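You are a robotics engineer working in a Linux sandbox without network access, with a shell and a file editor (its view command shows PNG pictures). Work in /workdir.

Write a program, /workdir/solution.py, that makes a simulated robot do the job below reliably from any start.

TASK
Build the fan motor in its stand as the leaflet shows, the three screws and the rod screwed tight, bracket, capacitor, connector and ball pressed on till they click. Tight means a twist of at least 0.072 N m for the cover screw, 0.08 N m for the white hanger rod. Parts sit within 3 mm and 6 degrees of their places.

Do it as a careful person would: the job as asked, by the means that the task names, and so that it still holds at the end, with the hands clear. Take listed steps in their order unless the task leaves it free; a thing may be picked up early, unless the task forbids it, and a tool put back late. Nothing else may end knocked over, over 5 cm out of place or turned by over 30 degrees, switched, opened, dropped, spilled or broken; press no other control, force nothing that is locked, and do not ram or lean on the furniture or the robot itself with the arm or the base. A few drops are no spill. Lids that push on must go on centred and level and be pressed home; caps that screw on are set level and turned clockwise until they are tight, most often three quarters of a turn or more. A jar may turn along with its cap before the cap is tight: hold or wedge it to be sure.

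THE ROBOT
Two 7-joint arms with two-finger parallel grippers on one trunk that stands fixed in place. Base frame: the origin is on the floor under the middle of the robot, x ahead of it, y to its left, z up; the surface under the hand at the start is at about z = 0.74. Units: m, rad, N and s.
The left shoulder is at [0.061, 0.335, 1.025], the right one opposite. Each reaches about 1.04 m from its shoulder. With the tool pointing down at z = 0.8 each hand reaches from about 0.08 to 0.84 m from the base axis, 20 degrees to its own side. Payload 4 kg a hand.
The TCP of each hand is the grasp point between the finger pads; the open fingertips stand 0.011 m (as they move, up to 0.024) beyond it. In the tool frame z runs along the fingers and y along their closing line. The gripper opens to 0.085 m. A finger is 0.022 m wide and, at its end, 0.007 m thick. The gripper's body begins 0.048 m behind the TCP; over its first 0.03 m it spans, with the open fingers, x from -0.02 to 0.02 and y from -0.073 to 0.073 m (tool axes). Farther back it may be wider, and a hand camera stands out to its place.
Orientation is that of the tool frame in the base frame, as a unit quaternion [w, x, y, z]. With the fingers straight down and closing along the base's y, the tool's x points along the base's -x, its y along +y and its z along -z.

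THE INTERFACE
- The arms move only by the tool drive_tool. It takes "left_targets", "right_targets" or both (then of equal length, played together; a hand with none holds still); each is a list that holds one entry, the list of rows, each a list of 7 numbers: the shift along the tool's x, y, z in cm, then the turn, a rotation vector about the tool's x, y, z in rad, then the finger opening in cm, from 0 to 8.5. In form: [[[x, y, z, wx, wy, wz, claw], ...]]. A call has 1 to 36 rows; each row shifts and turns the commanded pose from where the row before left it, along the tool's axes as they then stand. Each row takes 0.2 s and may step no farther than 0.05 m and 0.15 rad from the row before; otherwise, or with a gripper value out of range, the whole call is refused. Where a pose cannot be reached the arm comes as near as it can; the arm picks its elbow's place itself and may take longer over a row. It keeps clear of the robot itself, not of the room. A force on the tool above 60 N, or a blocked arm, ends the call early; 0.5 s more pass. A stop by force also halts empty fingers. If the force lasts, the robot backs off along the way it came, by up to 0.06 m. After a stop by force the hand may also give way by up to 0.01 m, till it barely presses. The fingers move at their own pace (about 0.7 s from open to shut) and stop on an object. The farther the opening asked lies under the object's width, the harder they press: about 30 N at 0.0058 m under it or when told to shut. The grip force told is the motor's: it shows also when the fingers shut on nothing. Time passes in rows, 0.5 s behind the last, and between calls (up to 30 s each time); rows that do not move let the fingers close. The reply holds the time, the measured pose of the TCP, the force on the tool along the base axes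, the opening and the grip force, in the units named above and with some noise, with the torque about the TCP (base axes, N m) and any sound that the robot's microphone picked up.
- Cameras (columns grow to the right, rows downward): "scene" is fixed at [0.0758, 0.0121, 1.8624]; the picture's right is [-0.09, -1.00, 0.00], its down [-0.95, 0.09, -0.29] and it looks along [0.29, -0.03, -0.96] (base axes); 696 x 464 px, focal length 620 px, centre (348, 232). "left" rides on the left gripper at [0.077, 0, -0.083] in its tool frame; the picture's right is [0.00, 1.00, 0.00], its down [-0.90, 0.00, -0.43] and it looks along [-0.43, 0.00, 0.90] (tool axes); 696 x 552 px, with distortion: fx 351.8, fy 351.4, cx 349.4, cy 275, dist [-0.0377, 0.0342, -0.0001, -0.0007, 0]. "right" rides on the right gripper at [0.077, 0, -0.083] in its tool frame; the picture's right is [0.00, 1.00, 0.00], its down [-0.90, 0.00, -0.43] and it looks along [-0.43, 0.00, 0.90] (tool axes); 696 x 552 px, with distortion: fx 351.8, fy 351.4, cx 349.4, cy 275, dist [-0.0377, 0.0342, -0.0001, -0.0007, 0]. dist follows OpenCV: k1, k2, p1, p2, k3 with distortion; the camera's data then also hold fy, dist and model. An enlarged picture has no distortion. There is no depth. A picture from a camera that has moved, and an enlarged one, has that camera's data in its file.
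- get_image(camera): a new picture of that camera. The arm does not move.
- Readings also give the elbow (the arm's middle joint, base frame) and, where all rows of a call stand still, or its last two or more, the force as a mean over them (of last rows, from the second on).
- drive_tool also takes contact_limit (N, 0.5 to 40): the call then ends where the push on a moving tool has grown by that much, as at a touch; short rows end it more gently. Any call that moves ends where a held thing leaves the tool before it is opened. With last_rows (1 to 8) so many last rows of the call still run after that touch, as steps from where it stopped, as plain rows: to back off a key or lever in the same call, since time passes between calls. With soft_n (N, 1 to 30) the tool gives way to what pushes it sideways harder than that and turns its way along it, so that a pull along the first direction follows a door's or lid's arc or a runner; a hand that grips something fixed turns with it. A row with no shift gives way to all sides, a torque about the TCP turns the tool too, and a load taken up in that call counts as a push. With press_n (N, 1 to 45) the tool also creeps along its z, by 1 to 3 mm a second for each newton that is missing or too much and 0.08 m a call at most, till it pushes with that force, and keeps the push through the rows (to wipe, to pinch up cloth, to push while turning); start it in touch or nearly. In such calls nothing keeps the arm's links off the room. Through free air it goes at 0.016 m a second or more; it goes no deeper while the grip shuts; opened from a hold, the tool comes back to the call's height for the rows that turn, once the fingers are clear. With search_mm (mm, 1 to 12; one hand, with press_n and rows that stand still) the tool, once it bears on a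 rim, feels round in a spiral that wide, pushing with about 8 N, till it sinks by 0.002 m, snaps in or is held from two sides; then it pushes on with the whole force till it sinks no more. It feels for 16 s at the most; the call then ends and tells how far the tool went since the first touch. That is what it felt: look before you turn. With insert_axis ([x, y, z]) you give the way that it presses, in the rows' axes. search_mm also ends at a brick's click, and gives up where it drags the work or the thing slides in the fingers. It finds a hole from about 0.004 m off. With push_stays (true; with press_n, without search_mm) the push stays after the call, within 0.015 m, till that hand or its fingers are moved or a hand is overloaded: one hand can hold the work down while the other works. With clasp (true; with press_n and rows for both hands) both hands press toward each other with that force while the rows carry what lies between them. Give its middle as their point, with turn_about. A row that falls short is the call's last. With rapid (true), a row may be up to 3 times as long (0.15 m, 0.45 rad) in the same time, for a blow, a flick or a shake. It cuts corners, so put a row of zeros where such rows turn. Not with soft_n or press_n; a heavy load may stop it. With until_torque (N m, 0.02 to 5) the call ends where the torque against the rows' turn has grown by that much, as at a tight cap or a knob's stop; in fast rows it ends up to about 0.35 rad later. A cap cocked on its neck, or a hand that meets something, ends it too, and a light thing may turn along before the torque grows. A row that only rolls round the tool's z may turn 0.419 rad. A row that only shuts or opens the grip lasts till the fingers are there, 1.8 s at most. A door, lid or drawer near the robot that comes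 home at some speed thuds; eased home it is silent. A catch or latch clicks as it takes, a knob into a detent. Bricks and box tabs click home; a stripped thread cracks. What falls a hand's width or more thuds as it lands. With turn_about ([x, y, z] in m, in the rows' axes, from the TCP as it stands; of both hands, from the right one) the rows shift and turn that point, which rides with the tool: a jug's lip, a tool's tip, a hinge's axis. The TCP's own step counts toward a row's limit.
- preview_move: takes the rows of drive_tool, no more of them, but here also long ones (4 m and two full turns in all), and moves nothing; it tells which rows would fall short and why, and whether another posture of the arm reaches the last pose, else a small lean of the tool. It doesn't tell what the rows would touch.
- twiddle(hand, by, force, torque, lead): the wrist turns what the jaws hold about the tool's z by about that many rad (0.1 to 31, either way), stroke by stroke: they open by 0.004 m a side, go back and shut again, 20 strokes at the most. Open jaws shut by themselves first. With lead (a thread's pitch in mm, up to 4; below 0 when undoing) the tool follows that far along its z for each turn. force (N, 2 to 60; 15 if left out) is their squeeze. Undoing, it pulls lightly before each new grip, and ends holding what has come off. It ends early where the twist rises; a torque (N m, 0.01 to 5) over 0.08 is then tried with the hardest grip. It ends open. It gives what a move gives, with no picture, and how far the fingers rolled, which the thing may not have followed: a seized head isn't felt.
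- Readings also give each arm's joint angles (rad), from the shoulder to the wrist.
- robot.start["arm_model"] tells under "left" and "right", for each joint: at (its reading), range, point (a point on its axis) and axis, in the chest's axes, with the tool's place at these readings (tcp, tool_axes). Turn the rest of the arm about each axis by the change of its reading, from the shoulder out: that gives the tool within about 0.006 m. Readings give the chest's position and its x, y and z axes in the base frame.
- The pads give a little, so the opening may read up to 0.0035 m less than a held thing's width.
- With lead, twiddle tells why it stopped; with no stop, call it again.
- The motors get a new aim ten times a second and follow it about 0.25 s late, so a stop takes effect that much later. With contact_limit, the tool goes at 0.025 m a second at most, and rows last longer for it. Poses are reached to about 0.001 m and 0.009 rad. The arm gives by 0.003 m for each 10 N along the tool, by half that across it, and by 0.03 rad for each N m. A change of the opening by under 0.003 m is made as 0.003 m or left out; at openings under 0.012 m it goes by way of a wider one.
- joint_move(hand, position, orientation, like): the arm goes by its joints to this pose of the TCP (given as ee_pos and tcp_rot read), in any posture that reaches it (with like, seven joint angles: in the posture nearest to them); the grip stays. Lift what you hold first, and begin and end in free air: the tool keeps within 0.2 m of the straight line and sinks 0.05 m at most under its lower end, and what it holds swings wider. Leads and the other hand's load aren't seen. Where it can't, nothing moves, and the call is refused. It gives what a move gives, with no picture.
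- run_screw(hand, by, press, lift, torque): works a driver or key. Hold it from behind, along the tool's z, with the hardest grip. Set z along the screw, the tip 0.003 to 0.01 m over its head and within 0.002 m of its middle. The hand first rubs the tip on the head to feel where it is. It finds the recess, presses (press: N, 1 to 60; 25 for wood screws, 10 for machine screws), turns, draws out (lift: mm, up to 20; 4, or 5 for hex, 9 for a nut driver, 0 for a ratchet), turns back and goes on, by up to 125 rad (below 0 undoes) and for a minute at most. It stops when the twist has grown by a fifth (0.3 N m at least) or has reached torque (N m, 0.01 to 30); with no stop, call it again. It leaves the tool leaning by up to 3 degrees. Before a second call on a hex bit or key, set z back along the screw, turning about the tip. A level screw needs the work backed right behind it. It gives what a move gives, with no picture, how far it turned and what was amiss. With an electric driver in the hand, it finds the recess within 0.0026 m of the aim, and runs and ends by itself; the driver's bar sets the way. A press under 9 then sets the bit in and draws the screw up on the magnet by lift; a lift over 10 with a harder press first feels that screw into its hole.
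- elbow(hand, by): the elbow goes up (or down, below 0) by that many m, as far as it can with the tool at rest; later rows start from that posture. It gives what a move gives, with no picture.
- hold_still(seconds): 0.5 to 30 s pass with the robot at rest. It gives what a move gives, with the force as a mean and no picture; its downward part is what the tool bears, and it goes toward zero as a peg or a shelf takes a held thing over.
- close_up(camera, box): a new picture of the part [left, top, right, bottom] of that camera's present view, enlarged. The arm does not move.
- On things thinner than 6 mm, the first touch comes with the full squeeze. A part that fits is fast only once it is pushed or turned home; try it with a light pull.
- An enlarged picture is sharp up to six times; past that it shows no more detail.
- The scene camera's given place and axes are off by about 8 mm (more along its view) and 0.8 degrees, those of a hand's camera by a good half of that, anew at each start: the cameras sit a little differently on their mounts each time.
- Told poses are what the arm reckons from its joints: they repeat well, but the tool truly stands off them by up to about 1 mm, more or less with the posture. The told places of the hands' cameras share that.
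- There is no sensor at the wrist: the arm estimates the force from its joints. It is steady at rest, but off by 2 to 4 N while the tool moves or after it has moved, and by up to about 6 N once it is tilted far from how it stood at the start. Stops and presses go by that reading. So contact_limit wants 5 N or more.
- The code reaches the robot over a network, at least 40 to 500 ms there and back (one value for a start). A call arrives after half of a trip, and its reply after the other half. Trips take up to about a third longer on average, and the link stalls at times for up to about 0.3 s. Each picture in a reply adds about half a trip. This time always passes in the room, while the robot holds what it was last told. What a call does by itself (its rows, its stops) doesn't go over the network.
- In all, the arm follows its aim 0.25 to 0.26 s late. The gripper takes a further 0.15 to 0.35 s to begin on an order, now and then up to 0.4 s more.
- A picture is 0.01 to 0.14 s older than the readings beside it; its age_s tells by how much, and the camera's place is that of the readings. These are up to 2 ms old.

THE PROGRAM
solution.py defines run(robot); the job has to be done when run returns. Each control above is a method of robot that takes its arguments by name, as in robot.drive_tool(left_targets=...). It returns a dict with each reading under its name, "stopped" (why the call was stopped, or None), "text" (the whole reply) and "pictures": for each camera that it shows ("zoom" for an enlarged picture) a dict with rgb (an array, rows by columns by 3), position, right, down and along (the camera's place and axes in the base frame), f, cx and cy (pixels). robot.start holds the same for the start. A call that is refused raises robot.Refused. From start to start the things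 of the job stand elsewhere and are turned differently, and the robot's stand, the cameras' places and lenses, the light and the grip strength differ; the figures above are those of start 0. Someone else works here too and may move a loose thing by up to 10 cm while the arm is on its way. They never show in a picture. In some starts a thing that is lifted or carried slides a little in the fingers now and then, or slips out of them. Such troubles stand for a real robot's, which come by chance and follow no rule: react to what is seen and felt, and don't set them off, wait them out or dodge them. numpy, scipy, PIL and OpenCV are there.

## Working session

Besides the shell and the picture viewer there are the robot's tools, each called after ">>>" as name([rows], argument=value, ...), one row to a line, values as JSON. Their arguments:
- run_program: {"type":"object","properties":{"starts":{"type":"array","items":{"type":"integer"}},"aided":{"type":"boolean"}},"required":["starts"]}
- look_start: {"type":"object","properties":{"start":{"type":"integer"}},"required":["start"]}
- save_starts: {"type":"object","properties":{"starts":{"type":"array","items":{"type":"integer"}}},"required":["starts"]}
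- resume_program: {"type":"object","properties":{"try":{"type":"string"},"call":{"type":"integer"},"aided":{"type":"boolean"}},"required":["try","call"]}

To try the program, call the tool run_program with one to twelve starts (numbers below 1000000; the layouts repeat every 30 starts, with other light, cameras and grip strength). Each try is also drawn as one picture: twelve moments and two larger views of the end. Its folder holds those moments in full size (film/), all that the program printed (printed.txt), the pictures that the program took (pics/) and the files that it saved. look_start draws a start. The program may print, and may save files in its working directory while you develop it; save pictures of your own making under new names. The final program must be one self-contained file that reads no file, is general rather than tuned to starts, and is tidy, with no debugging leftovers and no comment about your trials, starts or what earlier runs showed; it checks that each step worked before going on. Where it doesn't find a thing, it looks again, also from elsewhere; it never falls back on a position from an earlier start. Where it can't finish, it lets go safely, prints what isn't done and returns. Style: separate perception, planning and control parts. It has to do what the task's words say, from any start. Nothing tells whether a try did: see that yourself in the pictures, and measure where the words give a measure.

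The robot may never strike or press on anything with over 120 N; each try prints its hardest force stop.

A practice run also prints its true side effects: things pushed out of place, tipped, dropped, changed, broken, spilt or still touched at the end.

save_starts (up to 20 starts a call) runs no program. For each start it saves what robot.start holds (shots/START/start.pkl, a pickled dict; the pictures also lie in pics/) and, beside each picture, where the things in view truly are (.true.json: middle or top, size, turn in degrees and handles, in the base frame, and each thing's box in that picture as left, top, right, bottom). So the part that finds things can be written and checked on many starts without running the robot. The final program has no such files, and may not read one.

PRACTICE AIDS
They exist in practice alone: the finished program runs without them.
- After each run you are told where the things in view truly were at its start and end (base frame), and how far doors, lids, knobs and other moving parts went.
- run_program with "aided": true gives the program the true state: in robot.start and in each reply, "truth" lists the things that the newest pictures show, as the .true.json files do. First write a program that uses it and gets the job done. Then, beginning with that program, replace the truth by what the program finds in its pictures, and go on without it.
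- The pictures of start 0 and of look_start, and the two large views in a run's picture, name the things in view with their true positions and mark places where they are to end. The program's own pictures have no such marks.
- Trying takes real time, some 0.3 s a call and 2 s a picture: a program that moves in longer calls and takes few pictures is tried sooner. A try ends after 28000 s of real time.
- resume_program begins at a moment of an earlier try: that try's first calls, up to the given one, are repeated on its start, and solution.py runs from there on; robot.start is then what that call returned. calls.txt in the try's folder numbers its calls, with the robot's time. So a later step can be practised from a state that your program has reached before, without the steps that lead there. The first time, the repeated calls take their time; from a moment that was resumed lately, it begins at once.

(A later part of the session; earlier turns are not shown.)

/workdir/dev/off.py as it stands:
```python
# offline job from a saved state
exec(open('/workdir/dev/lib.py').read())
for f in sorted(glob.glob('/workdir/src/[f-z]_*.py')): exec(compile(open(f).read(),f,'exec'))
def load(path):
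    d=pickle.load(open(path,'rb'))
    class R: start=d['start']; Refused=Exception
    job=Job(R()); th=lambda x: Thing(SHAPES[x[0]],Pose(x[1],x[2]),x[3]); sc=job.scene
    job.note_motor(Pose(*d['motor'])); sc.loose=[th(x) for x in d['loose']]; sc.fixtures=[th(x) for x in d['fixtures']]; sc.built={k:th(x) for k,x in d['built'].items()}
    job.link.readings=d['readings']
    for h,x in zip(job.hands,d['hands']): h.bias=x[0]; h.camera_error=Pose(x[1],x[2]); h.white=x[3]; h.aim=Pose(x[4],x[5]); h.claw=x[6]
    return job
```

```bash
cd /workdir; wc -l src/*.py dev/*.py; cat src/e_planning.py
```

```text
   123 src/a_math.py
   212 src/b_solids.py
   171 src/c_parts.py
   486 src/d_perception.py
   581 src/e_planning.py
   177 src/f_control.py
   678 src/g_job.py
    60 dev/ana0.py
    77 dev/arm1.py
    79 dev/arm2.py
    38 dev/base0.py
    40 dev/cal0.py
    10 dev/cal1.py
    44 dev/cal2.py
    18 dev/cal3.py
    29 dev/close.py
    32 dev/col.py
   108 dev/dry.py
    59 dev/ev.py
    17 dev/exset.py
    31 dev/geo.py
   168 dev/harness.py
    12 dev/jl.py
    16 dev/kin.py
    49 dev/lib.py
    13 dev/m.py
    26 dev/mech.py
    11 dev/off.py
     7 dev/ov.py
   217 dev/pre2.py
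    53 dev/prof.py
    44 dev/prof2.py
    15 dev/rad.py
     9 dev/raw.py
    16 dev/rect.py
    21 dev/resurvey.py
    14 dev/scr.py
    18 dev/show.py
    12 dev/stand.py
     7 dev/sub.py
    29 dev/surv.py
    62 dev/t_collect.py
    22 dev/x_twid.py
    12 dev/x_twist.py
  3923 total


# ======================================================================================
# Planning
# ======================================================================================

class Failure(Exception):
    """A step did not work out."""


WRIST_TO_TCP, ARM_REACH, ARM_FOLDED = 0.3095, 0.712, 0.27
CEILING = 1.16      # a hand does not climb higher to get past something


class Linkage:
    """Kinematics of one arm."""

    def __init__(self, model, chest, side):
        self.chest, self.side, self.limits = chest, side, np.array(model['range'])
        self.at, self.points, self.axes = np.array(model['at']), np.array(model['point']), unit(np.array(model['axis']))
        self.shoulder = chest @ np.r_[self.points[0, :2], self.points[1, 2]]
        self.tool = Pose(model['tcp'], orthonormal(np.array(model['tool_axes']).T))
        self.wall = -np.inf                     # the y of the wall
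        self.neighbour = np.zeros((0, 3))       # points along the other arm, where it waits

    def forward(self, joints):
        p, R, points, axes = self.chest.p, self.chest.R, [], []
        for point, axis, angle in zip(self.points, self.axes, joints - self.at):
            points.append(p + R @ point)
            axes.append(R @ axis)
            R = R @ turn(axis * angle)
            p = points[-1] - R @ point
        return Pose(p, R) @ self.tool, np.array(points), np.array(axes)

    def towards(self, goal, joints, free=np.ones(7)):
        """The least motion of the free joints that brings the tool towards the goal, and how far that is."""
        pose, points, axes = self.forward(joints)
        error = np.r_[goal.p - pose.p, turn_vector(goal.R @ pose.R.T)]
        jacobian = np.vstack([np.cross(axes, pose.p - points).T, axes.T]) * free
        step = np.linalg.solve(jacobian.T @ jacobian + 1e-4 * np.eye(7), jacobian.T @ error)
        return step * 0.5 / max(np.abs(step).max(), 0.5), length(error)

    def bones(self, joints):
        """Points along the arm, from the shoulder to the TCP."""
        pose, points, _ = self.forward(joints)
        return along(np.array([*points[1::2], pose.p]), 0.05)

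    def wrist(self, tool):
        """The way from the shoulder to the wrist."""
        return tool.p - tool.axis * WRIST_TO_TCP - self.shoulder

    def azimuth(self, point):
        return bearing_of(point - self.shoulder)

    def roll(self, tool):
        """How far the hand's camera is turned from the side away from the shoulder."""
        return wrap(lean_and_bearing(tool)[1] - bearing_of(self.wrist(tool)))

    def spans(self, tool):
        wrist = self.wrist(tool)
        return ARM_FOLDED < length(wrist) < ARM_REACH and min(tool.p[1], self.shoulder[1] + wrist[1]) > self.wall + 0.11

    def posture(self, goal):
        """Joint angles that reach the goal with the elbow up and clear of the other arm, or None."""
        if not self.spans(goal):
            return None
        joints = np.array([-self.side * bearing_of(self.wrist(goal)), 0.5, 0, 1.6, 0, 1.1, -self.side * self.roll(goal)])
        for _ in range(20):
            step, miss = self.towards(goal, joints, np.arange(7) != 2)
            if miss < 3 * MM:
                apart = np.all(length(self.bones(joints)[:, None] - self.neighbour) > 0.15)
                return joints if apart and np.all(np.abs(joints) < self.limits[:, 1] - 0.1) else None
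            joints += step
        return None

    def elbow_astray(self, joints, leeway=0):
        """Whether the elbow has swung far from its highest place, or towards a wall that is near."""
        shoulder, elbow, wrist = self.forward(joints)[1][1::2]
        left = unit(np.cross(Z, wrist - shoulder))
        swivel = np.arctan2((elbow - shoulder) @ left, (elbow - shoulder) @ np.cross(unit(wrist - shoulder), left))
        return abs(swivel) > 0.45 + 0.35 * leeway or (swivel < -0.06 and elbow[1] < self.wall + 0.12 - 0.02 * leeway)

    def leg(self, joints, poses):
        """How many of the poses the arm can go through before its elbow has to be raised."""
        for count, pose in enumerate(poses[:24], 1):
            for _ in range(2):
                joints = joints + self.towards(pose, joints)[0]
            if count > 1 and self.elbow_astray(joints, 1):
                break
        return count

    def reaches(self, *goals):
        return all(map(self.spans, goals)) and all(self.posture(goal) is not None for goal in goals)

    def drawn_in(self, tool):
        """The pose, brought towards the shoulder as far as the arm needs."""
        wrist = self.wrist(tool)
        excess = np.hypot(*wrist[:2]) - np.sqrt(max((ARM_REACH - 5 * MM) ** 2 - wrist[2] ** 2, 0))
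        return tool.shifted(-heading(bearing_of(wrist)) * max(excess, 0))

    def line(self, start, goal, step, turn_step=0.14):
        """Poses on the straight way to the goal, rolling the way that the wrist has room for."""
        (lean, bearing), (new_lean, new_bearing) = lean_and_bearing(start), lean_and_bearing(goal)
        roll = wrap(new_bearing - bearing)
        if abs(roll) > 0.3:
            roll = bearing_of(self.wrist(goal)) + self.roll(goal) - bearing_of(self.wrist(start)) - self.roll(start)
        shift, tip = goal.p - start.p, new_lean - lean
        count = int(max(length(shift) / step, (abs(roll) + length(tip)) / turn_step)) + 1
        weights = np.ones(count) if count < 3 else np.r_[0.4, np.ones(count), 0.4]
        return [Pose(start.p + t * shift, turn(lean + t * tip) @ pointing_down(Z, bearing + t * roll).R)
                for t in np.cumsum(weights) / weights.sum()]


class Scene:
    """What is known to be where."""

    def __init__(self):
        self.motor = None       # the lower cover's pose
        self.loose, self.fixtures, self.built = [], [], {}

    @property
    def bench(self):
        return self.motor.p[2] - RIM_HEIGHT if self.motor else BENCH_TOP

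    @property
    def things(self):
        return [*self.loose, *self.fixtures, *self.built.values()]

    def over_stand(self, point):
        return np.abs(point - self.motor.p)[:2].max() < 0.095

    def near(self, point, radius, but=None):
        return [thing for thing in self.things
                if thing is not but and length(thing.middle - point) < radius + thing.shape.size]

    def free_spots(self, shape, near, but=None):
        """Places on the boards with room round them, the best first."""
        spots_ = [self.motor.p * [1, 1, 0] + [x, y * side, self.bench + BOARD_HEIGHT] for side in (-1, 1)
                  for x in np.arange(-0.11, 0.11, 0.015) for y in np.arange(0.17, 0.42, 0.015)]
        others = [thing for thing in self.things if thing is not but]
        gaps = np.min([thing.distance(np.array(spots_) + Z * 7 * MM) for thing in others], axis=0) - shape.size
        merit = np.minimum(gaps, 0.045) - 0.08 * length(spots_ - near)
        return [spots_[k] for k in np.argsort(-merit) if gaps[k] > 0.01]


def room(points, things, enough=0.03):
    """The least distance of the points from the things, as far as it is less than enough."""
    for thing in things:
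        offsets = points - thing.middle
        near = points[np.einsum('ij,ij->i', offsets, offsets) < (thing.shape.size + max(enough, 0)) ** 2]
        if len(near):
            enough = min(enough, thing.distance(near).min())
    return enough


def crowding(gap, wanted):
    """The cost of having less room than wanted."""
    return 3 * max(0, 1 - gap / wanted) ** 2


def cheapest(options, judge):
    """The best of (cost, option) pairs. The judge gives a further cost and a result, or None for no good."""
    least, best = np.inf, None
    for cost, option in sorted(options, key=lambda pair: pair[0]):
        if cost >= least - 0.1:
            break
        verdict = judge(option)
        if verdict and cost + verdict[0] < least:
            least, best = cost + verdict[0], verdict[1]
    return least, best


def route(arm, start, goal, outline, things, floor):
    """Waypoints up, across and down for a hand whose outline, with what it holds, is given in its tool frame."""
    def clear(a, b, margin):
        way = arm.line(a, b, 15 * MM, 0.15)
        points = np.vstack([pose @ outline for pose in way])
        return ((a is start or all(map(arm.spans, way)))
                and points[:, 2].min() > floor + margin and room(points, things, margin) >= margin)

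    ends = min(min(room(pose @ outline, things), (pose @ outline)[:, 2].min() - floor) for pose in (start, goal))
    slight = min(ends - MM, 2 * MM)
    near = length((goal.p - start.p)[:2]) < 15 * MM and np.trace(goal.R.T @ start.R) > 2.97
    heights = max(start.p[2], goal.p[2]) + np.array([0, 0.02, 0.04, 0.07, 0.1, 0.14, 0.19, 0.25, 0.32])
    for margin in (20 * MM, 8 * MM, slight):
        for height in heights[heights <= max(heights[0], CEILING)]:
            up, over = (arm.drawn_in(pose.shifted(Z * (height - pose.p[2]))) for pose in (start, goal))
            if clear(up, over, slight if near else margin) and clear(start, up, slight) and clear(over, goal, slight):
                return [pose for pose, last in ((up, start), (over, goal)) if length(pose.p - last.p) > MM] + [goal]
    raise Failure(f'there is no free way to {goal.p.round(3)}')


def viewpoint(arm, wish, outline, things, point, distance, slant, drawback, allowed=lambda tool: True):
    """A tool pose from which the hand's camera sees the point from that distance and slant; if it can be,
    with the camera on the side of the wished bearing, and at a place that has little drawback."""
    azimuth = arm.azimuth(point)

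    def judge(option):
        bearing, lean, farther = option
        eye = point + (distance + farther) * (heading(bearing) * np.sin(slant) + Z * np.cos(slant))
        tool = pointing_down(Z, bearing)
        tool = leaning(tool.shifted(eye - tool @ CAMERA_ON_TOOL.p), bearing, max(slant - 32 * DEG, 0), eye)
        tool = leaning(tool, azimuth + np.pi, lean, eye)
        seen = (tool @ CAMERA_ON_TOOL).inv() @ point
        if not arm.spans(tool) or not -0.45 < seen[1] / seen[2] < 0.33 or abs(seen[0] / seen[2]) > 0.5:
            return None
        way_down = np.vstack([tool @ outline + Z * lift for lift in (0, 0.06, 0.12)])
        if not allowed(tool) or room(way_down, things) < 15 * MM or not arm.reaches(tool):
            return None
        return drawback(eye) + 3 * abs(seen[0] / seen[2]), tool

    bearings = [wish] + [azimuth + k * 20 * DEG for k in range(-8, 9)]
    options = [(1.5 * abs(wrap(bearing - wish)) + 2 * lean + 12 * farther, (bearing, lean, farther))
               for bearing in bearings for lean in np.arange(0, 41, 8) * DEG for farther in (0, 0.03, 0.07, 0.12)]
    tool = cheapest(options, judge)[1]
    if tool is None:
        raise Failure(f'{point.round(3)} cannot be looked at')
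    return tool


def plan_look(arm, outline, things, point, distance, slant, bearing):
    """A viewpoint from which nothing hides the point."""
    others = [thing for thing in things if thing.distance(point[None])[0] > 12 * MM]
    return viewpoint(arm, bearing, outline, things, point, distance, slant,
                     lambda eye: 2 * any(thing.hides(point[None], eye)[0] for thing in others))


def plan_side_look(arm, outline, things, part, holder, holding_arm):
    """A viewpoint that shows much of a part in the holder's fingers, and across the sight of the holder's camera.
    The arm that looks keeps to its own side of the one that holds."""
    own_sight = unit(holder.pose @ CAMERA_ON_TOOL.p - part.middle)
    own_side = arm.side * unit(np.cross(Z, holding_arm.wrist(holder.pose)))

    def drawback(eye):
        edges = part.pose @ part.shape.outline(part.pose.inv() @ eye)[:, :3]
        return 4 * holder.hides(edges, eye).mean() + 2 * max(unit(eye - part.middle) @ own_sight, 0) ** 2

    def allowed(tool):
        hand, wrist = (tool @ [0 * Z, -Z * WRIST_TO_TCP] - holding_arm.shoulder) @ own_side
        return hand > 0 and wrist > 0.17

    return viewpoint(arm, arm.side * 110 * DEG, outline, things, part.middle, 0.23 + part.shape.size, 58 * DEG,
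                     drawback, allowed)


# A way to take a thing that rests in one of its lies. Figures are in mm, in the frame of its footing: the
# width between the pads, the heights that the fingertips may have, the point between them and its shifts
# along the pads. The bearings of the camera's side and the greatest lean are in degrees.
Hold = namedtuple('Hold', 'width tips centre shifts bearings leans cost', defaults=[(0, 0), (0,), range(0, 360, 15), 30, 0])
Grasp = namedtuple('Grasp', 'hand tool width opening')

ACROSS_X, ACROSS_Y = (90, 270), (0, 180)

# Holds with which an upright part can be put into the motor.
WORKING_HOLDS = {
    BEARING: [Hold(35, (2.5, 4.5, 7))],
    RING: [Hold(11, (1.5,), 56.5 * heading((k + 90) * DEG)[:2], bearings=(k, k + 180), leans=0) for k in range(0, 360, 20)],
    STATOR: [Hold(14.8, (62, 72), leans=50)],
    SPACER: [Hold(21.5, (1.8, 3.5, 5.5), leans=40)],
    UPPER_COVER: [Hold(45, (25.5, 28))],
    SCREW: [Hold(8.8, (12.5,), leans=0)],
    COLLAR: [Hold(21.5, (5, 8, 11), shifts=(0, -6, 6))],
    BRACKET: [Hold(21.6, (4.5, 7), bearings=[k + j for k in ACROSS_X for j in (0, -15, 15, -30, 30)])],
    CAPACITOR: [Hold(34, (10, 14), bearings=ACROSS_X, shifts=(0, -5, 5))],
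    CONNECTOR: [Hold(28, (8.5, 11), bearings=ACROSS_X, shifts=(0, -5, 5))],
    ROD: [Hold(21.8, (72,))],
    BELL: [Hold(32, (58, 61))],
    BALL: [Hold(46.8, (8, 12))],
}

# Holds for a part that has fallen over. A screw is taken by its foot, to be passed to the other hand. The other
# parts are taken near their tops with the fingers aslant, to be stood upright.
FALLEN_HOLDS = {
    SCREW: [Hold(5, (0.7,), (-13, 0), bearings=ACROSS_Y, leans=0)],
    SPACER: [Hold(21.5, (8, 9.5), (5.7, 0), bearings=ACROSS_Y, leans=55)],
    COLLAR: [Hold(21.5, (8, 9.5), (x, 0), bearings=ACROSS_Y, leans=55) for x in (4, 7)],
    CAPACITOR: [Hold(34, (8, 10), (0, -6), bearings=ACROSS_X, leans=55)],
    CONNECTOR: [Hold(28, (8, 10), (0, -4.5), bearings=ACROSS_X, leans=55)],
    ROD: [Hold(21.8, (8, 10), (10, 0), bearings=ACROSS_Y, leans=55)],
< truncated lines 326-356 >
...holds:
        width, leans = hold.width * MM, range(-hold.leans, hold.leans + 1, 10)
        for (rank, tips), shift, bearing, lean in itertools.product(enumerate(hold.tips), hold.shifts, hold.bearings, leans):
            contact = np.r_[hold.centre, tips + 4] * MM + heading(bearing * DEG) * shift * MM
            tool = pointing_down(contact + Z * (finger_length(width) - 4 * MM), bearing * DEG)
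            tool = footing @ leaning(tool, bearing * DEG, lean * DEG, contact)
            cost = hold.cost + 0.3 * rank + 0.08 * abs(shift) + 0.05 * abs(lean)
            yield cost + 1.2 * angle_between(tool.axis, -Z), tool, width


def plan_grasp(hands, thing, holds, scene, ground, sequel, whim):
    """The best grasp of a thing. The sequel gives the cost of going on from a grasp, or None; the whim
    gives a cost by chance, so that a grasp that has failed is not tried over and over."""
    others = scene.near(thing.middle, 0.2, but=thing)
    hands = [hand for hand in hands if hand.oversees(thing.middle)]

    def judge(grasp):
        hand, tool, width, opening = grasp
        if not hand.arm.spans(tool):
            return None
        wide, shut = gripper(tool, opening).skin, gripper(tool, width + 2 * MM).skin
        sunk = wide + tool.axis * (finger_length(width) - finger_length(opening))
        if ground.distance(sunk).min() < 0.4 * MM or room(shut, [thing], MM) < -0.4 * MM:
            return None
        gap = room(np.vstack([wide, shut]), others, 6 * MM)
        if gap > 0.8 * MM:
            gap = room(np.vstack([wide + Z * lift * MM for lift in (0, 5, 12, 24, 45)]), [thing, *others], gap)
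        if gap < 0.8 * MM or not hand.arm.reaches(tool, above(tool, thing)):
            return None
        further = sequel(grasp)
        return None if further is None else (further + crowding(gap, 5 * MM), grasp)

    options = [(cost + 0.25 * abs(hand.arm.roll(tool)) + 0.4 * narrow + hand.reluctance(thing.middle) + whim(hand, tool),
                Grasp(hand, tool, width, width + play * MM))
               for cost, tool, width in tool_poses(holds, thing.footing) for hand in hands
               for narrow, play in enumerate((14, 8, 4.5))]
    return cheapest(options, judge)[1]


def overhangs(screw, ground):
    """Whether a fallen screw's foot may hang over an edge, where the pads would miss it."""
    return ground.distance(screw.footing @ [-X * 17 * MM])[0] > 5 * MM


def cost_of_righting(grasp, thing):
    """The cost of standing a fallen thing upright with a grasp, or None if the gripper would meet the ground."""
    tool = thing.pose.inv() @ grasp.tool
    gap, lean = gripper(tool, grasp.width + 8 * MM).skin[:, 2].min(), angle_between(tool.axis, -Z)
    if gap < 1.5 * MM or lean > 58 * DEG:
        return None
    return crowding(gap, 4 * MM) + 3 * lean


def above(tool, thing):
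    """The pose from which the fingers go down over a thing, and to which they lift it."""
    return tool.shifted(Z * max(thing.skin[:, 2].max() + 0.035 - tool.p[2], 0.03))


def plan_setting(arm, carried, opening, seat, things, rise, slack, turns, now=None):
    """The best tool pose for putting a part on its seat, given its pose in the tool. The part comes down from
    that rise, and the fingers may be stopped as far above as the slack. The hand's camera is best on the side
    away from the other hand."""
    def judge(tool):
        if not arm.spans(tool):
            return None
        outline = gripper(tool, opening).skin
        gap = room(np.vstack([outline + Z * lift for lift in np.linspace(slack, rise, 4)]), things, 3 * MM)
        highest = tool.shifted(Z * max(rise, 0.045))
        if gap < -0.3 * MM or not arm.reaches(tool, highest):
            return None
        return crowding(gap + MM, 4 * MM) + 0.5 * crowding(ARM_REACH - length(arm.wrist(highest)), 0.03), tool

    yaws = np.arange(turns or 18) * 2 * np.pi / (turns or 18)
    tools = [seat @ upright((0, 0, 0), yaw) @ carried.inv() for yaw in yaws]
    if now:
        tools = sorted(tools, key=lambda tool: -np.trace(tool.R.T @ now.R))[:1]
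    return cheapest([(0.25 * abs(arm.roll(tool)) + 0.4 * (1 - arm.side * tool.R[1, 0]), tool) for tool in tools], judge)


def plan_laying(hand, resting, scene, useful):
    """The tool pose for laying a held part down so that it rests in that way; if it can be, where the part
    will be of use as it then lies."""
    shape, carried, width, _ = hand.load
    options = []
    places = [place for place in scene.free_spots(shape, hand.pose.p)
              if hand.oversees(place) and hand.arm.spans(pointing_down(place + Z * 0.08, 0))]
    for rank, place in enumerate(places[:120:6]):
        for yaw in np.arange(8) * np.pi / 4:
            tool = upright(place, yaw) @ resting @ carried.inv()
            wrist_out = max(-tool.axis @ heading(hand.arm.azimuth(place)), 0)
            options.append((0.2 * rank + 0.25 * abs(hand.arm.roll(tool)) + wrist_out, tool))

    def judge(tool):
        outline = np.vstack([gripper(tool, width + 8 * MM).skin, tool @ carried @ shape.skin])
        gap = room(np.vstack([outline, outline + Z * 0.03]), scene.things, 0.015)
        if gap < 4 * MM or not hand.arm.reaches(tool, tool.shifted(Z * 0.05)):
            return None
        return crowding(gap, 0.015) + 3 * (not useful(Thing(shape, tool @ carried))), tool

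    tool = cheapest(options, judge)[1]
    if tool is None:
        raise Failure(f'there is no room to lay down the {shape.name}')
    return tool


def taking_grips(shape, giving, width):
    """The best grips with which a second hand can take a part from a hand that has that pose in the part's frame:
    cost, tool pose in that frame, and width. It had best close across the fingers of the first, and not face it."""
    fingers, footing = gripper(giving, width + 8 * MM), upright((0, 0, 0), 0 if shape.turns else bearing_of(giving.R[:, 1]))
    grips = [(cost + 3 * abs(grip.R[:, 1] @ giving.R[:, 1]) + 3 * max(-grip.axis @ giving.axis, 0), grip, width)
             for cost, grip, width in tool_poses(WORKING_HOLDS[shape], footing)
             if angle_between(grip.axis, giving.axis) < 152 * DEG]
    return (grip for grip in sorted(grips, key=lambda grip: grip[0])
            if room(gripper(grip[1], grip[2] + 10 * MM).skin, [fingers], MM) >= 0)


def plan_meeting(giver, taker, scene, fits, whim):
    """The pose in which one hand shows the top of a part to the other, each leaning to its own side; the
    taker's pose in the part's frame, and the width that it takes."""
    shape, giving, things = giver.load.shape, giver.load.pose.inv(), scene.things
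    grips = itertools.islice((grip for grip in taking_grips(shape, giving, giver.load.width) if fits(*grip[1:])), 4)

    def judge(option):
        spot, towards, tilt, grip, width = option
        across, down = unit(giving.axis - grip.axis), unit(giving.axis + grip.axis)
        R = turn(heading(towards + np.pi / 2) * tilt) @ pointing_down(spot, towards).R @ [across, np.cross(down, across), down]
        part = Pose(spot - R @ shape.middle, R)
        showing, taking = part @ giving, part @ grip
        if not (giver.arm.spans(showing) and taker.arm.spans(taking)):
            return None
        outline = np.vstack([gripper(showing, giver.load.width + 8 * MM).skin, gripper(taking, width + 10 * MM).skin])
        gap = room(outline, things, 0.04)
        if gap < 0.02 or outline[:, 2].min() < scene.bench + 0.04:
            return None
        if not (giver.arm.reaches(showing) and taker.arm.reaches(taking, *backed_off(taking))):
            return None
        rolls = abs(giver.arm.roll(showing)) + abs(taker.arm.roll(taking))
        return crowding(gap, 0.04) + 0.25 * rolls + whim(giver, showing), (showing, grip, width)

    spots_ = [scene.motor.p + [x, y, z] for x in (-0.1, -0.03, 0.04) for y in (-0.3, -0.2, 0.2) for z in (0.04, 0.08, 0.13, 0.18)]
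    options = [(cost + 12 * (spot[2] - scene.bench) + 3 * abs(spot[1]) + abs(swerve) + 2 * abs(tilt),
                (spot, taker.side * np.pi / 2 + swerve, tilt, grip, width))
               for cost, grip, width in grips for spot in spots_ for swerve in (0, -0.4, 0.4) for tilt in (0, -0.17, 0.17)]
    return cheapest(options, judge)[1]


def backed_off(taking):
    """Two poses from which the taker looks at a part that is shown to it; it goes in from the second."""
    return taking @ Pose([-0.05, 0, -0.06]), taking @ Pose([0, 0, -0.035])


# How fingertips push on a part in the motor: their opening and the height of the part's top, in mm.
PUSHES = {BEARING: (18, 11), STATOR: (0, 104), SPACER: (17.5, 10), UPPER_COVER: (26, 36.6), SCREW: (0, 20),
          COLLAR: (17.5, 18), BRACKET: (25, 3), CAPACITOR: (0, 26), CONNECTOR: (0, 18), ROD: (0, 118), BALL: (20, 22)}


def plan_push(hands, step, scene):
    """The hand that sets its fingertips on a seated part, its pose there, its opening and the rise it starts from."""
    opening, top = np.array(PUSHES[step.shape]) * MM
    carried = pointing_down(Z * (top + finger_length(opening)), np.pi / 2).inv()
    rise = depth_of(step) + 6 * MM
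    for hand in hands:
        tool = plan_setting(hand.arm, carried, opening, scene.built[step.name].pose, scene.things, rise, MM, 0)[1]
        if tool:
            return hand, tool, opening, rise
    raise Failure(f'the {step.name} is out of reach')


def plan_squaring(hands, cover):
    """The hand that pinches an ear of the lower cover, and its pose there: with the fingertips just under the joint."""
    places = [(cover @ (heading(angle) * 80.5 * MM + Z * (finger_length(EAR_WIDTH) - 3.5 * MM)), cover.yaw + angle)
              for angle in EAR_ANGLES]
    options = [(2 * rank + 0.25 * abs(hand.arm.roll(tool)) + length(hand.arm.wrist(tool)), (hand, tool))
               for rank, hand in enumerate(hands) for tool in itertools.starmap(pointing_down, places)]
    plan = cheapest(options, lambda plan: (0, plan) if plan[0].arm.reaches(plan[1], plan[1].shifted(Z * 0.035)) else None)[1]
    if not plan:
        raise Failure('the ears of the cover are out of reach')
    return plan


SCREW_PITCH, ROD_PITCH = 0.8 * MM, 1.5 * MM
WRIST_ROLL = 2.8


def plan_screw_strokes(hands, screw, motor):
    """The hand that turns a screw, how far beside its TCP it holds the head, and the bearings between which
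    it turns. In long strokes the head is held near the pads' edge, so that they stay clear of the cover's dome."""
    def judge(option):
        hand, offset, middle = option
        roll = hand.arm.roll(screw_tool(screw, offset, middle, 0))
        first, last = middle + min(np.pi / 2, WRIST_ROLL - roll), middle - min(np.pi / 2, WRIST_ROLL + roll)
        if not hand.arm.reaches(*(screw_tool(screw, offset, b, 0.025) for b in (first, middle, last))):
            return None
        return last - first + np.pi, (hand, offset, first, middle, last)

    outward = bearing_of(screw.p - motor.p)
    plan = cheapest([(0.5 * rank + length(screw.p - hand.arm.shoulder), (hand, offset, middle))
                     for rank, hand in enumerate(hands)
                     for offset, middle in ((-6.5 * MM, outward), (6.5 * MM, outward + np.pi))], judge)[1]
    if not plan:
        raise Failure('the screw is out of reach')
    return plan


def screw_tool(screw, offset, bearing, lift):
    """The tool pose with its fingertips that far above the underside of a seated screw's head."""
    return pointing_down(screw.p - heading(bearing) * offset + Z * (15 * MM + finger_length(9 * MM) + lift), bearing)


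def plan_rod_turning(hands, rod, bracket, things):
    """The hand that turns the rod with its pose, and the hand that holds the bracket's end with its pose."""
    def judge(option):
        turner, holder, tilt, flip = option
        turning = pointing_down(rod.p + Z * 0.108, turner.arm.azimuth(rod.p))
        contact, towards = np.array([0, holder.side * 28, 6]) * MM, holder.side * np.pi / 2
        holding = bracket @ leaning(pointing_down(contact + Z * 16 * MM, towards + flip), towards, tilt, contact)
        waiting = holding @ Pose(-Z * 0.05)
        gap = room(np.vstack([gripper(pose, 56 * MM).skin for pose in (holding, waiting)]), things, 5 * MM)
        if gap < 2 * MM or not turner.arm.reaches(turning.shifted(Z * 0.04)) or not holder.arm.reaches(holding, waiting):
            return None
        return crowding(gap, 5 * MM), (turner, turning, holder, holding)

    plan = cheapest([(4 * length(rod.p - turner.arm.shoulder) + flip / 2 + abs(tilt - 60) * DEG,
                      (turner, holder, tilt * DEG, flip))
                     for turner, holder in (hands, hands[::-1]) for tilt in (60, 50, 70) for flip in (0, np.pi)], judge)[1]
    if not plan:
        raise Failure('the rod is out of reach')
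    return plan


# A step of the leaflet. The part is set on its mate, at that offset (mm), and enters at the height of the mouth.
# It counts as in when it stops within the entry above its seat; from within the drop it slides in by itself.
Step = namedtuple('Step', 'name shape mate offset mouth entry drop finish')


def leaflet_steps():
    screws = [Step(f'screw {k + 1}', SCREW, 'upper cover', (*(EAR_RADIUS / MM * heading(angle))[:2], -4.7), 10.3, 7.5, 7.5,
                   'tighten screw') for k, angle in enumerate(EAR_ANGLES)]
    return [
        Step('lower bearing', BEARING, 'lower cover', (0, 0, -23.5), -16, 6, 6, None),
        Step('rotor ring', RING, 'lower cover', (0, 0, -7), 0, 8, 8, None),
        Step('stator', STATOR, 'lower bearing', (0, 0, 2.5), 23, 2.5, 2.5, None),
        Step('spacer', SPACER, 'stator', (0, 0, 33), 104, 2.5, 50, None),
        Step('upper bearing', BEARING, 'stator', (0, 0, 43), 104, 2.5, 40, None),
        Step('upper cover', UPPER_COVER, 'lower cover', (0, 0, 0), 72, 2.5, 5, 'square'),
        *screws,
        Step('collar', COLLAR, 'stator', (0, 0, 54), 104, 2, 30, None),
        Step('bracket', BRACKET, 'stator', (0, 0, 72), 104, 4, 12, 'snap'),
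        Step('capacitor', CAPACITOR, 'bracket', (0, 26, 3), 9, 4, 4, 'snap'),
        Step('connector', CONNECTOR, 'bracket', (0, -26, 3), 9, 4, 4, 'snap'),
        Step('rod', ROD, 'stator', (0, 0, 87), 104, 12, 12, 'tighten rod'),
        Step('bell', BELL, 'rod', (0, 0, -23), 118, 18, 50, None),
        Step('ball', BALL, 'rod', (0, 0, 100), 118, 6, 6, 'snap'),
    ]


def seat_of(step, scene):
    """Where a part is to end: under the place where it enters its mate, and square with the motor."""
    mate = scene.built[step.mate]
    x, y, z = np.array(step.offset) * MM
    mouth = mate.pose @ np.array([x, y, step.mouth * MM])
    return upright([*mouth[:2], mate.pose.p[2] + z], mate.pose.yaw if mate.shape.turns else scene.motor.yaw)


def depth_of(step):
    """How far a part goes in."""
    return (step.mouth - step.offset[2]) * MM


def rise_of(step):
    """How far above its seat a part waits, and is looked at, before it goes in."""
    return depth_of(step) + 14 * MM
```

```bash
cd /workdir; sed -n 255,300p src/e_planning.py; cat dev/dry.py
```

```text
WORKING_HOLDS = {
    BEARING: [Hold(35, (2.5, 4.5, 7))],
    RING: [Hold(11, (1.5,), 56.5 * heading((k + 90) * DEG)[:2], bearings=(k, k + 180), leans=0) for k in range(0, 360, 20)],
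    STATOR: [Hold(14.8, (62, 72), leans=50)],
    SPACER: [Hold(21.5, (1.8, 3.5, 5.5), leans=40)],
    UPPER_COVER: [Hold(45, (25.5, 28))],
    SCREW: [Hold(8.8, (12.5,), leans=0)],
    COLLAR: [Hold(21.5, (5, 8, 11), shifts=(0, -6, 6))],
    BRACKET: [Hold(21.6, (4.5, 7), bearings=[k + j for k in ACROSS_X for j in (0, -15, 15, -30, 30)])],
    CAPACITOR: [Hold(34, (10, 14), bearings=ACROSS_X, shifts=(0, -5, 5))],
    CONNECTOR: [Hold(28, (8.5, 11), bearings=ACROSS_X, shifts=(0, -5, 5))],
    ROD: [Hold(21.8, (72,))],
    BELL: [Hold(32, (58, 61))],
    BALL: [Hold(46.8, (8, 12))],
}

# Holds for a part that has fallen over. A screw is taken by its foot, to be passed to the other hand. The other
# parts are taken near their tops with the fingers aslant, to be stood upright.
FALLEN_HOLDS = {
    SCREW: [Hold(5, (0.7,), (-13, 0), bearings=ACROSS_Y, leans=0)],
    SPACER: [Hold(21.5, (8, 9.5), (5.7, 0), bearings=ACROSS_Y, leans=55)],
    COLLAR: [Hold(21.5, (8, 9.5), (x, 0), bearings=ACROSS_Y, leans=55) for x in (4, 7)],
    CAPACITOR: [Hold(34, (8, 10), (0, -6), bearings=ACROSS_X, leans=55)],
    CONNECTOR: [Hold(28, (8, 10), (0, -4.5), bearings=ACROSS_X, leans=55)],
    ROD: [Hold(21.8, (8, 10), (10, 0), bearings=ACROSS_Y, leans=55)],
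}

# Holds for a part that lies upside down, to be passed to the other hand.
OVERTURNED_HOLDS = {
    BRACKET: [Hold(39.4, (8,), (0, y), bearings=ACROSS_X, leans=40) for y in (-28, 28)],
    CONNECTOR: [Hold(16, (10,), bearings=ACROSS_Y)],
    BALL: [Hold(46.8, (2, 4.5), leans=20)],
}

USEFUL_HOLDS = {UPRIGHT: WORKING_HOLDS, FALLEN: FALLEN_HOLDS, OVERTURNED: OVERTURNED_HOLDS}

# Holds that only serve to lay a part down where there is more room.
SHIFTING_HOLDS = {
    (RING, UPRIGHT): [hold._replace(tips=(8.5,)) for hold in WORKING_HOLDS[RING]],
    (SCREW, FALLEN): [Hold(8.8, (0.7, 2.5), (x, 0), bearings=ACROSS_Y, leans=10) for x in (0, 8, 15)]
    + [Hold(20 * abs(np.sin(k * DEG)) + 5.6 * abs(np.cos(k * DEG)), (0.7,), (0, 0), (0, -4, 4, -8, 8, -12, 12), (k, k + 180), 0, 1.5)
       for k in range(15, 180, 15)],
    (BRACKET, UPRIGHT): [Hold(39.4, (1.5,), (0, y), bearings=ACROSS_X) for y in (0, -25, 25)],
    (BRACKET, OVERTURNED): [Hold(39.4, (8,), bearings=ACROSS_X, shifts=(0, -12, 12))],
    (CAPACITOR, UPRIGHT): [Hold(16, (12, 18), bearings=ACROSS_Y, shifts=(0, -10, 10))],
    (CAPACITOR, FALLEN): [Hold(34, (3, 8, 11), bearings=ACROSS_X, shifts=(0, -10, 10, -16, 16)),
# dry run with mock perception: python3 dev/dry.py part nparts [names]
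exec(open('/workdir/dev/off.py').read())
import os,traceback
src=open('/workdir/dev/ev.py').read().split("if __name__")[0].split('\n',2)[2]; exec(src)
cv2.setNumThreads(1)
def scenes():
    os.makedirs('/workdir/dev/scenes',exist_ok=True)
    for name,make in cases():
        def get(name=name,make=make):
            f=f'/workdir/dev/scenes/{name}.pkl'
            if not os.path.exists(f):
                V,motor,T=make(); bench=motor.p[2]-RIM_HEIGHT
                found=recognise(V,[s.shape for s in leaflet_steps()]+[STRIP,DRIVER],motor,[Thing(LOWER_COVER,motor)]); out=[]
                for t in found:
                    v=min(V,key=lambda v:np.abs((v.project(t.middle)-v.size/2)/v.size).max()); v.explain([]); g=Ground(v,t.middle,bench)
                    out.append((t.shape.name,t.pose.p,t.pose.R,t.quality,g.__dict__))
                pickle.dump((motor.p,motor.R,out),open(f,'wb'))
            return pickle.load(open(f,'rb'))
        yield name,get
START=pickle.load(open('/workdir/runs/029_start5/state_0588.pkl','rb'))['start']
class Fake:
    start=START; Refused=KeyError
    def hold_still(s,**k): return dict(START,text='')
OUT=[]
def say(*a): OUT.append(' '.join(map(str,a)))
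Hand.pose=property(lambda h:getattr(h,'aim',Pose())); Hand.opening=property(lambda h:h.load.width if getattr(h,'load',None) else getattr(h,'claw',.06))
def play(h,poses,rest=0,**o):
    h.rows=getattr(h,'rows',0)+len(poses)+3
    for g in poses:
        if isinstance(g,Pose): h.aim=g
        else: h.claw=g
    if isinstance(g:=poses[-1] if len(poses) else None,Pose) and not h.arm.spans(g): say('[beyond %s %s]'%(h.name,(g.p*1e3).round()))
    return False
Hand.play=play; Hand.raise_elbow=lambda h:None; Linkage.leg=lambda a,j,p:len(p); Hand.holds=lambda h,w:True; Hand.push=lambda h,*a:setattr(h.link,'snapped',True); Hand.twiddle=lambda *a:True
class FV:
    hands=[]
    def explain(s,t): pass
    def edge_score(s,*a): return [1]
Hand.picture=lambda *a:FV()
def fit(shape,pose,*a): return pose
def held_pose(thing,tool,views):
    if len(views)<2: say('[ONE VIEW %s %s %s %s]'%(thing.shape.name,(tool.p*1e3).round(),tool.axis.round(1),LASTF))
    return thing.pose
def spot(shape,guess,*a): return Thing(shape,guess)
def looks_seated(*a): return True
def turned_round(t,v,s): return upright(t.pose.p,JOB[0].scene.motor.yaw+0.01)
JOB=[0]
def screw_head(s,v): return s
def likeness(*a): return 1
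Job.nip_screw=(lambda old:lambda *a:old(*a) or True)(Job.nip_screw)
def examine(job,hand,thing):
    job.look_twice(hand,thing); return thing,getattr(thing,'ground',Level(job.scene.bench+BOARD_HEIGHT))
Job.examine=examine
def sink(job,hand,goal):
    who=sys._getframe(1).f_code.co_name
    left={'lower':8,'gauge':8,'lay_down':12}.get(who,0)*MM
    if who=='pick' and sys._getframe(1).f_locals['beyond']: left=3*MM
    hand.feel(goal.shifted(Z*left)); return left
Job.sink=sink
_cg=Job.choose_grasp
def cg(job,hands,thing,*a):
    g,p=_cg(job,hands,thing,*a); c=thing.footing.inv()@g.tool; lean=angle_between(c.axis,-Z)/DEG
    if (p!='work' and not (thing.shape is SCREW and p=='pass')) or g.opening-g.width<.013: say('%s:%s %s l%.0f o%.0f;'%(thing.shape.name,p,g.hand.name[0],lean,(g.opening-g.width)*1e3))
    return g,p
Job.choose_grasp=cg
_psl=plan_side_look
def plan_side_look(arm,outline,things,part,holder,ha):
    t=_psl(arm,outline,things,part,holder,ha); eye=t@CAMERA_ON_TOOL.p
    e=part.pose@part.shape.outline(part.pose.inv()@eye)[:,:3]
    SIDE.append((part.shape.name,holder.hides(e,eye).mean(),angle_between(eye-part.middle,holder.pose@CAMERA_ON_TOOL.p-part.middle)/DEG)); return t
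SIDE=[]
_pm=plan_meeting
def plan_meeting(g,t,sc,*a):
    r=_pm(g,t,sc,*a)
    if r and g.load.shape is not SCREW:
        tk=r[0]@g.load.pose@r[1]; say('<%.0f/%.0f z%.0f>'%(angle_between(r[0].axis,-Z)/DEG,angle_between(tk.axis,-Z)/DEG,tk.p[2]*1e3))
    return r
class Failure(Exception):
    def __init__(s,m): LASTF[:]=[m]; super().__init__(m)
LASTF=[]
_p=print
def print(*a): say('!!',*a)
def make_job(get):
    p,R,things=get(); job=Job(Fake()); job.note_motor(Pose(p,R))
    for h in job.hands: h.aim=h.home; h.claw=.06
    job.scene.fixtures=[Thing(LEAFLET,job.scene.motor@Pose([0.195,0.078,-RIM_HEIGHT]))]
    for n,q,R,ql,g in things:
        if n=='screw' and q[2]<p[2]-.035 and abs(q[1]-p[1]+.125)<.02: q=q+[.002,0,.008]
        t=Thing(SHAPES[n],Pose(q,R),ql); t.ground=Ground.__new__(Ground); t.ground.__dict__=g; job.note([t])
    JOB[0]=job
    if os.environ.get('FLIP'):
        rng=np.random.default_rng(int(p[0]*1e4))
        for k,t in enumerate(job.scene.loose):
            if t.shape in OVERTURNED_HOLDS: job.scene.loose[k]=Thing(t.shape,upright([*t.middle[:2],job.scene.bench+BOARD_HEIGHT],rng.uniform(0,7) if t.shape is not BRACKET else t.pose.yaw)@t.shape.lies[-1])
    job.set_up=lambda:None
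    job.search=lambda *a:None
    return job
if __name__=='__main__':
    part,n=int(sys.argv[1]),int(sys.argv[2])
    for k,(name,get) in enumerate(scenes()):
        if k%n!=part or (len(sys.argv)>3 and not any(name.endswith(a) for a in sys.argv[3:])): continue
        job=make_job(get); t0=time.process_time(); OUT.clear(); job.persist=lambda name,a,most:Job.persist(job,name,a,2)
        try: job.build(); job.withdraw()
        except Failure as f: say('FAILED',f)
        except Exception: say(traceback.format_exc())
        _p(name,'%.0fs rows %d'%(time.process_time()-t0,sum(h.rows for h in job.hands)),' '.join(OUT),flush=True)
    for s in dict.fromkeys(x[0] for x in SIDE):
        a=np.array([x[1:] for x in SIDE if x[0]==s]); _p(s,'hidden %.2f/%.2f angle %.0f/%.0f'%(np.median(a[:,0]),a[:,0].max(),np.median(a[:,1]),a[:,1].min()),end=' | ')
```

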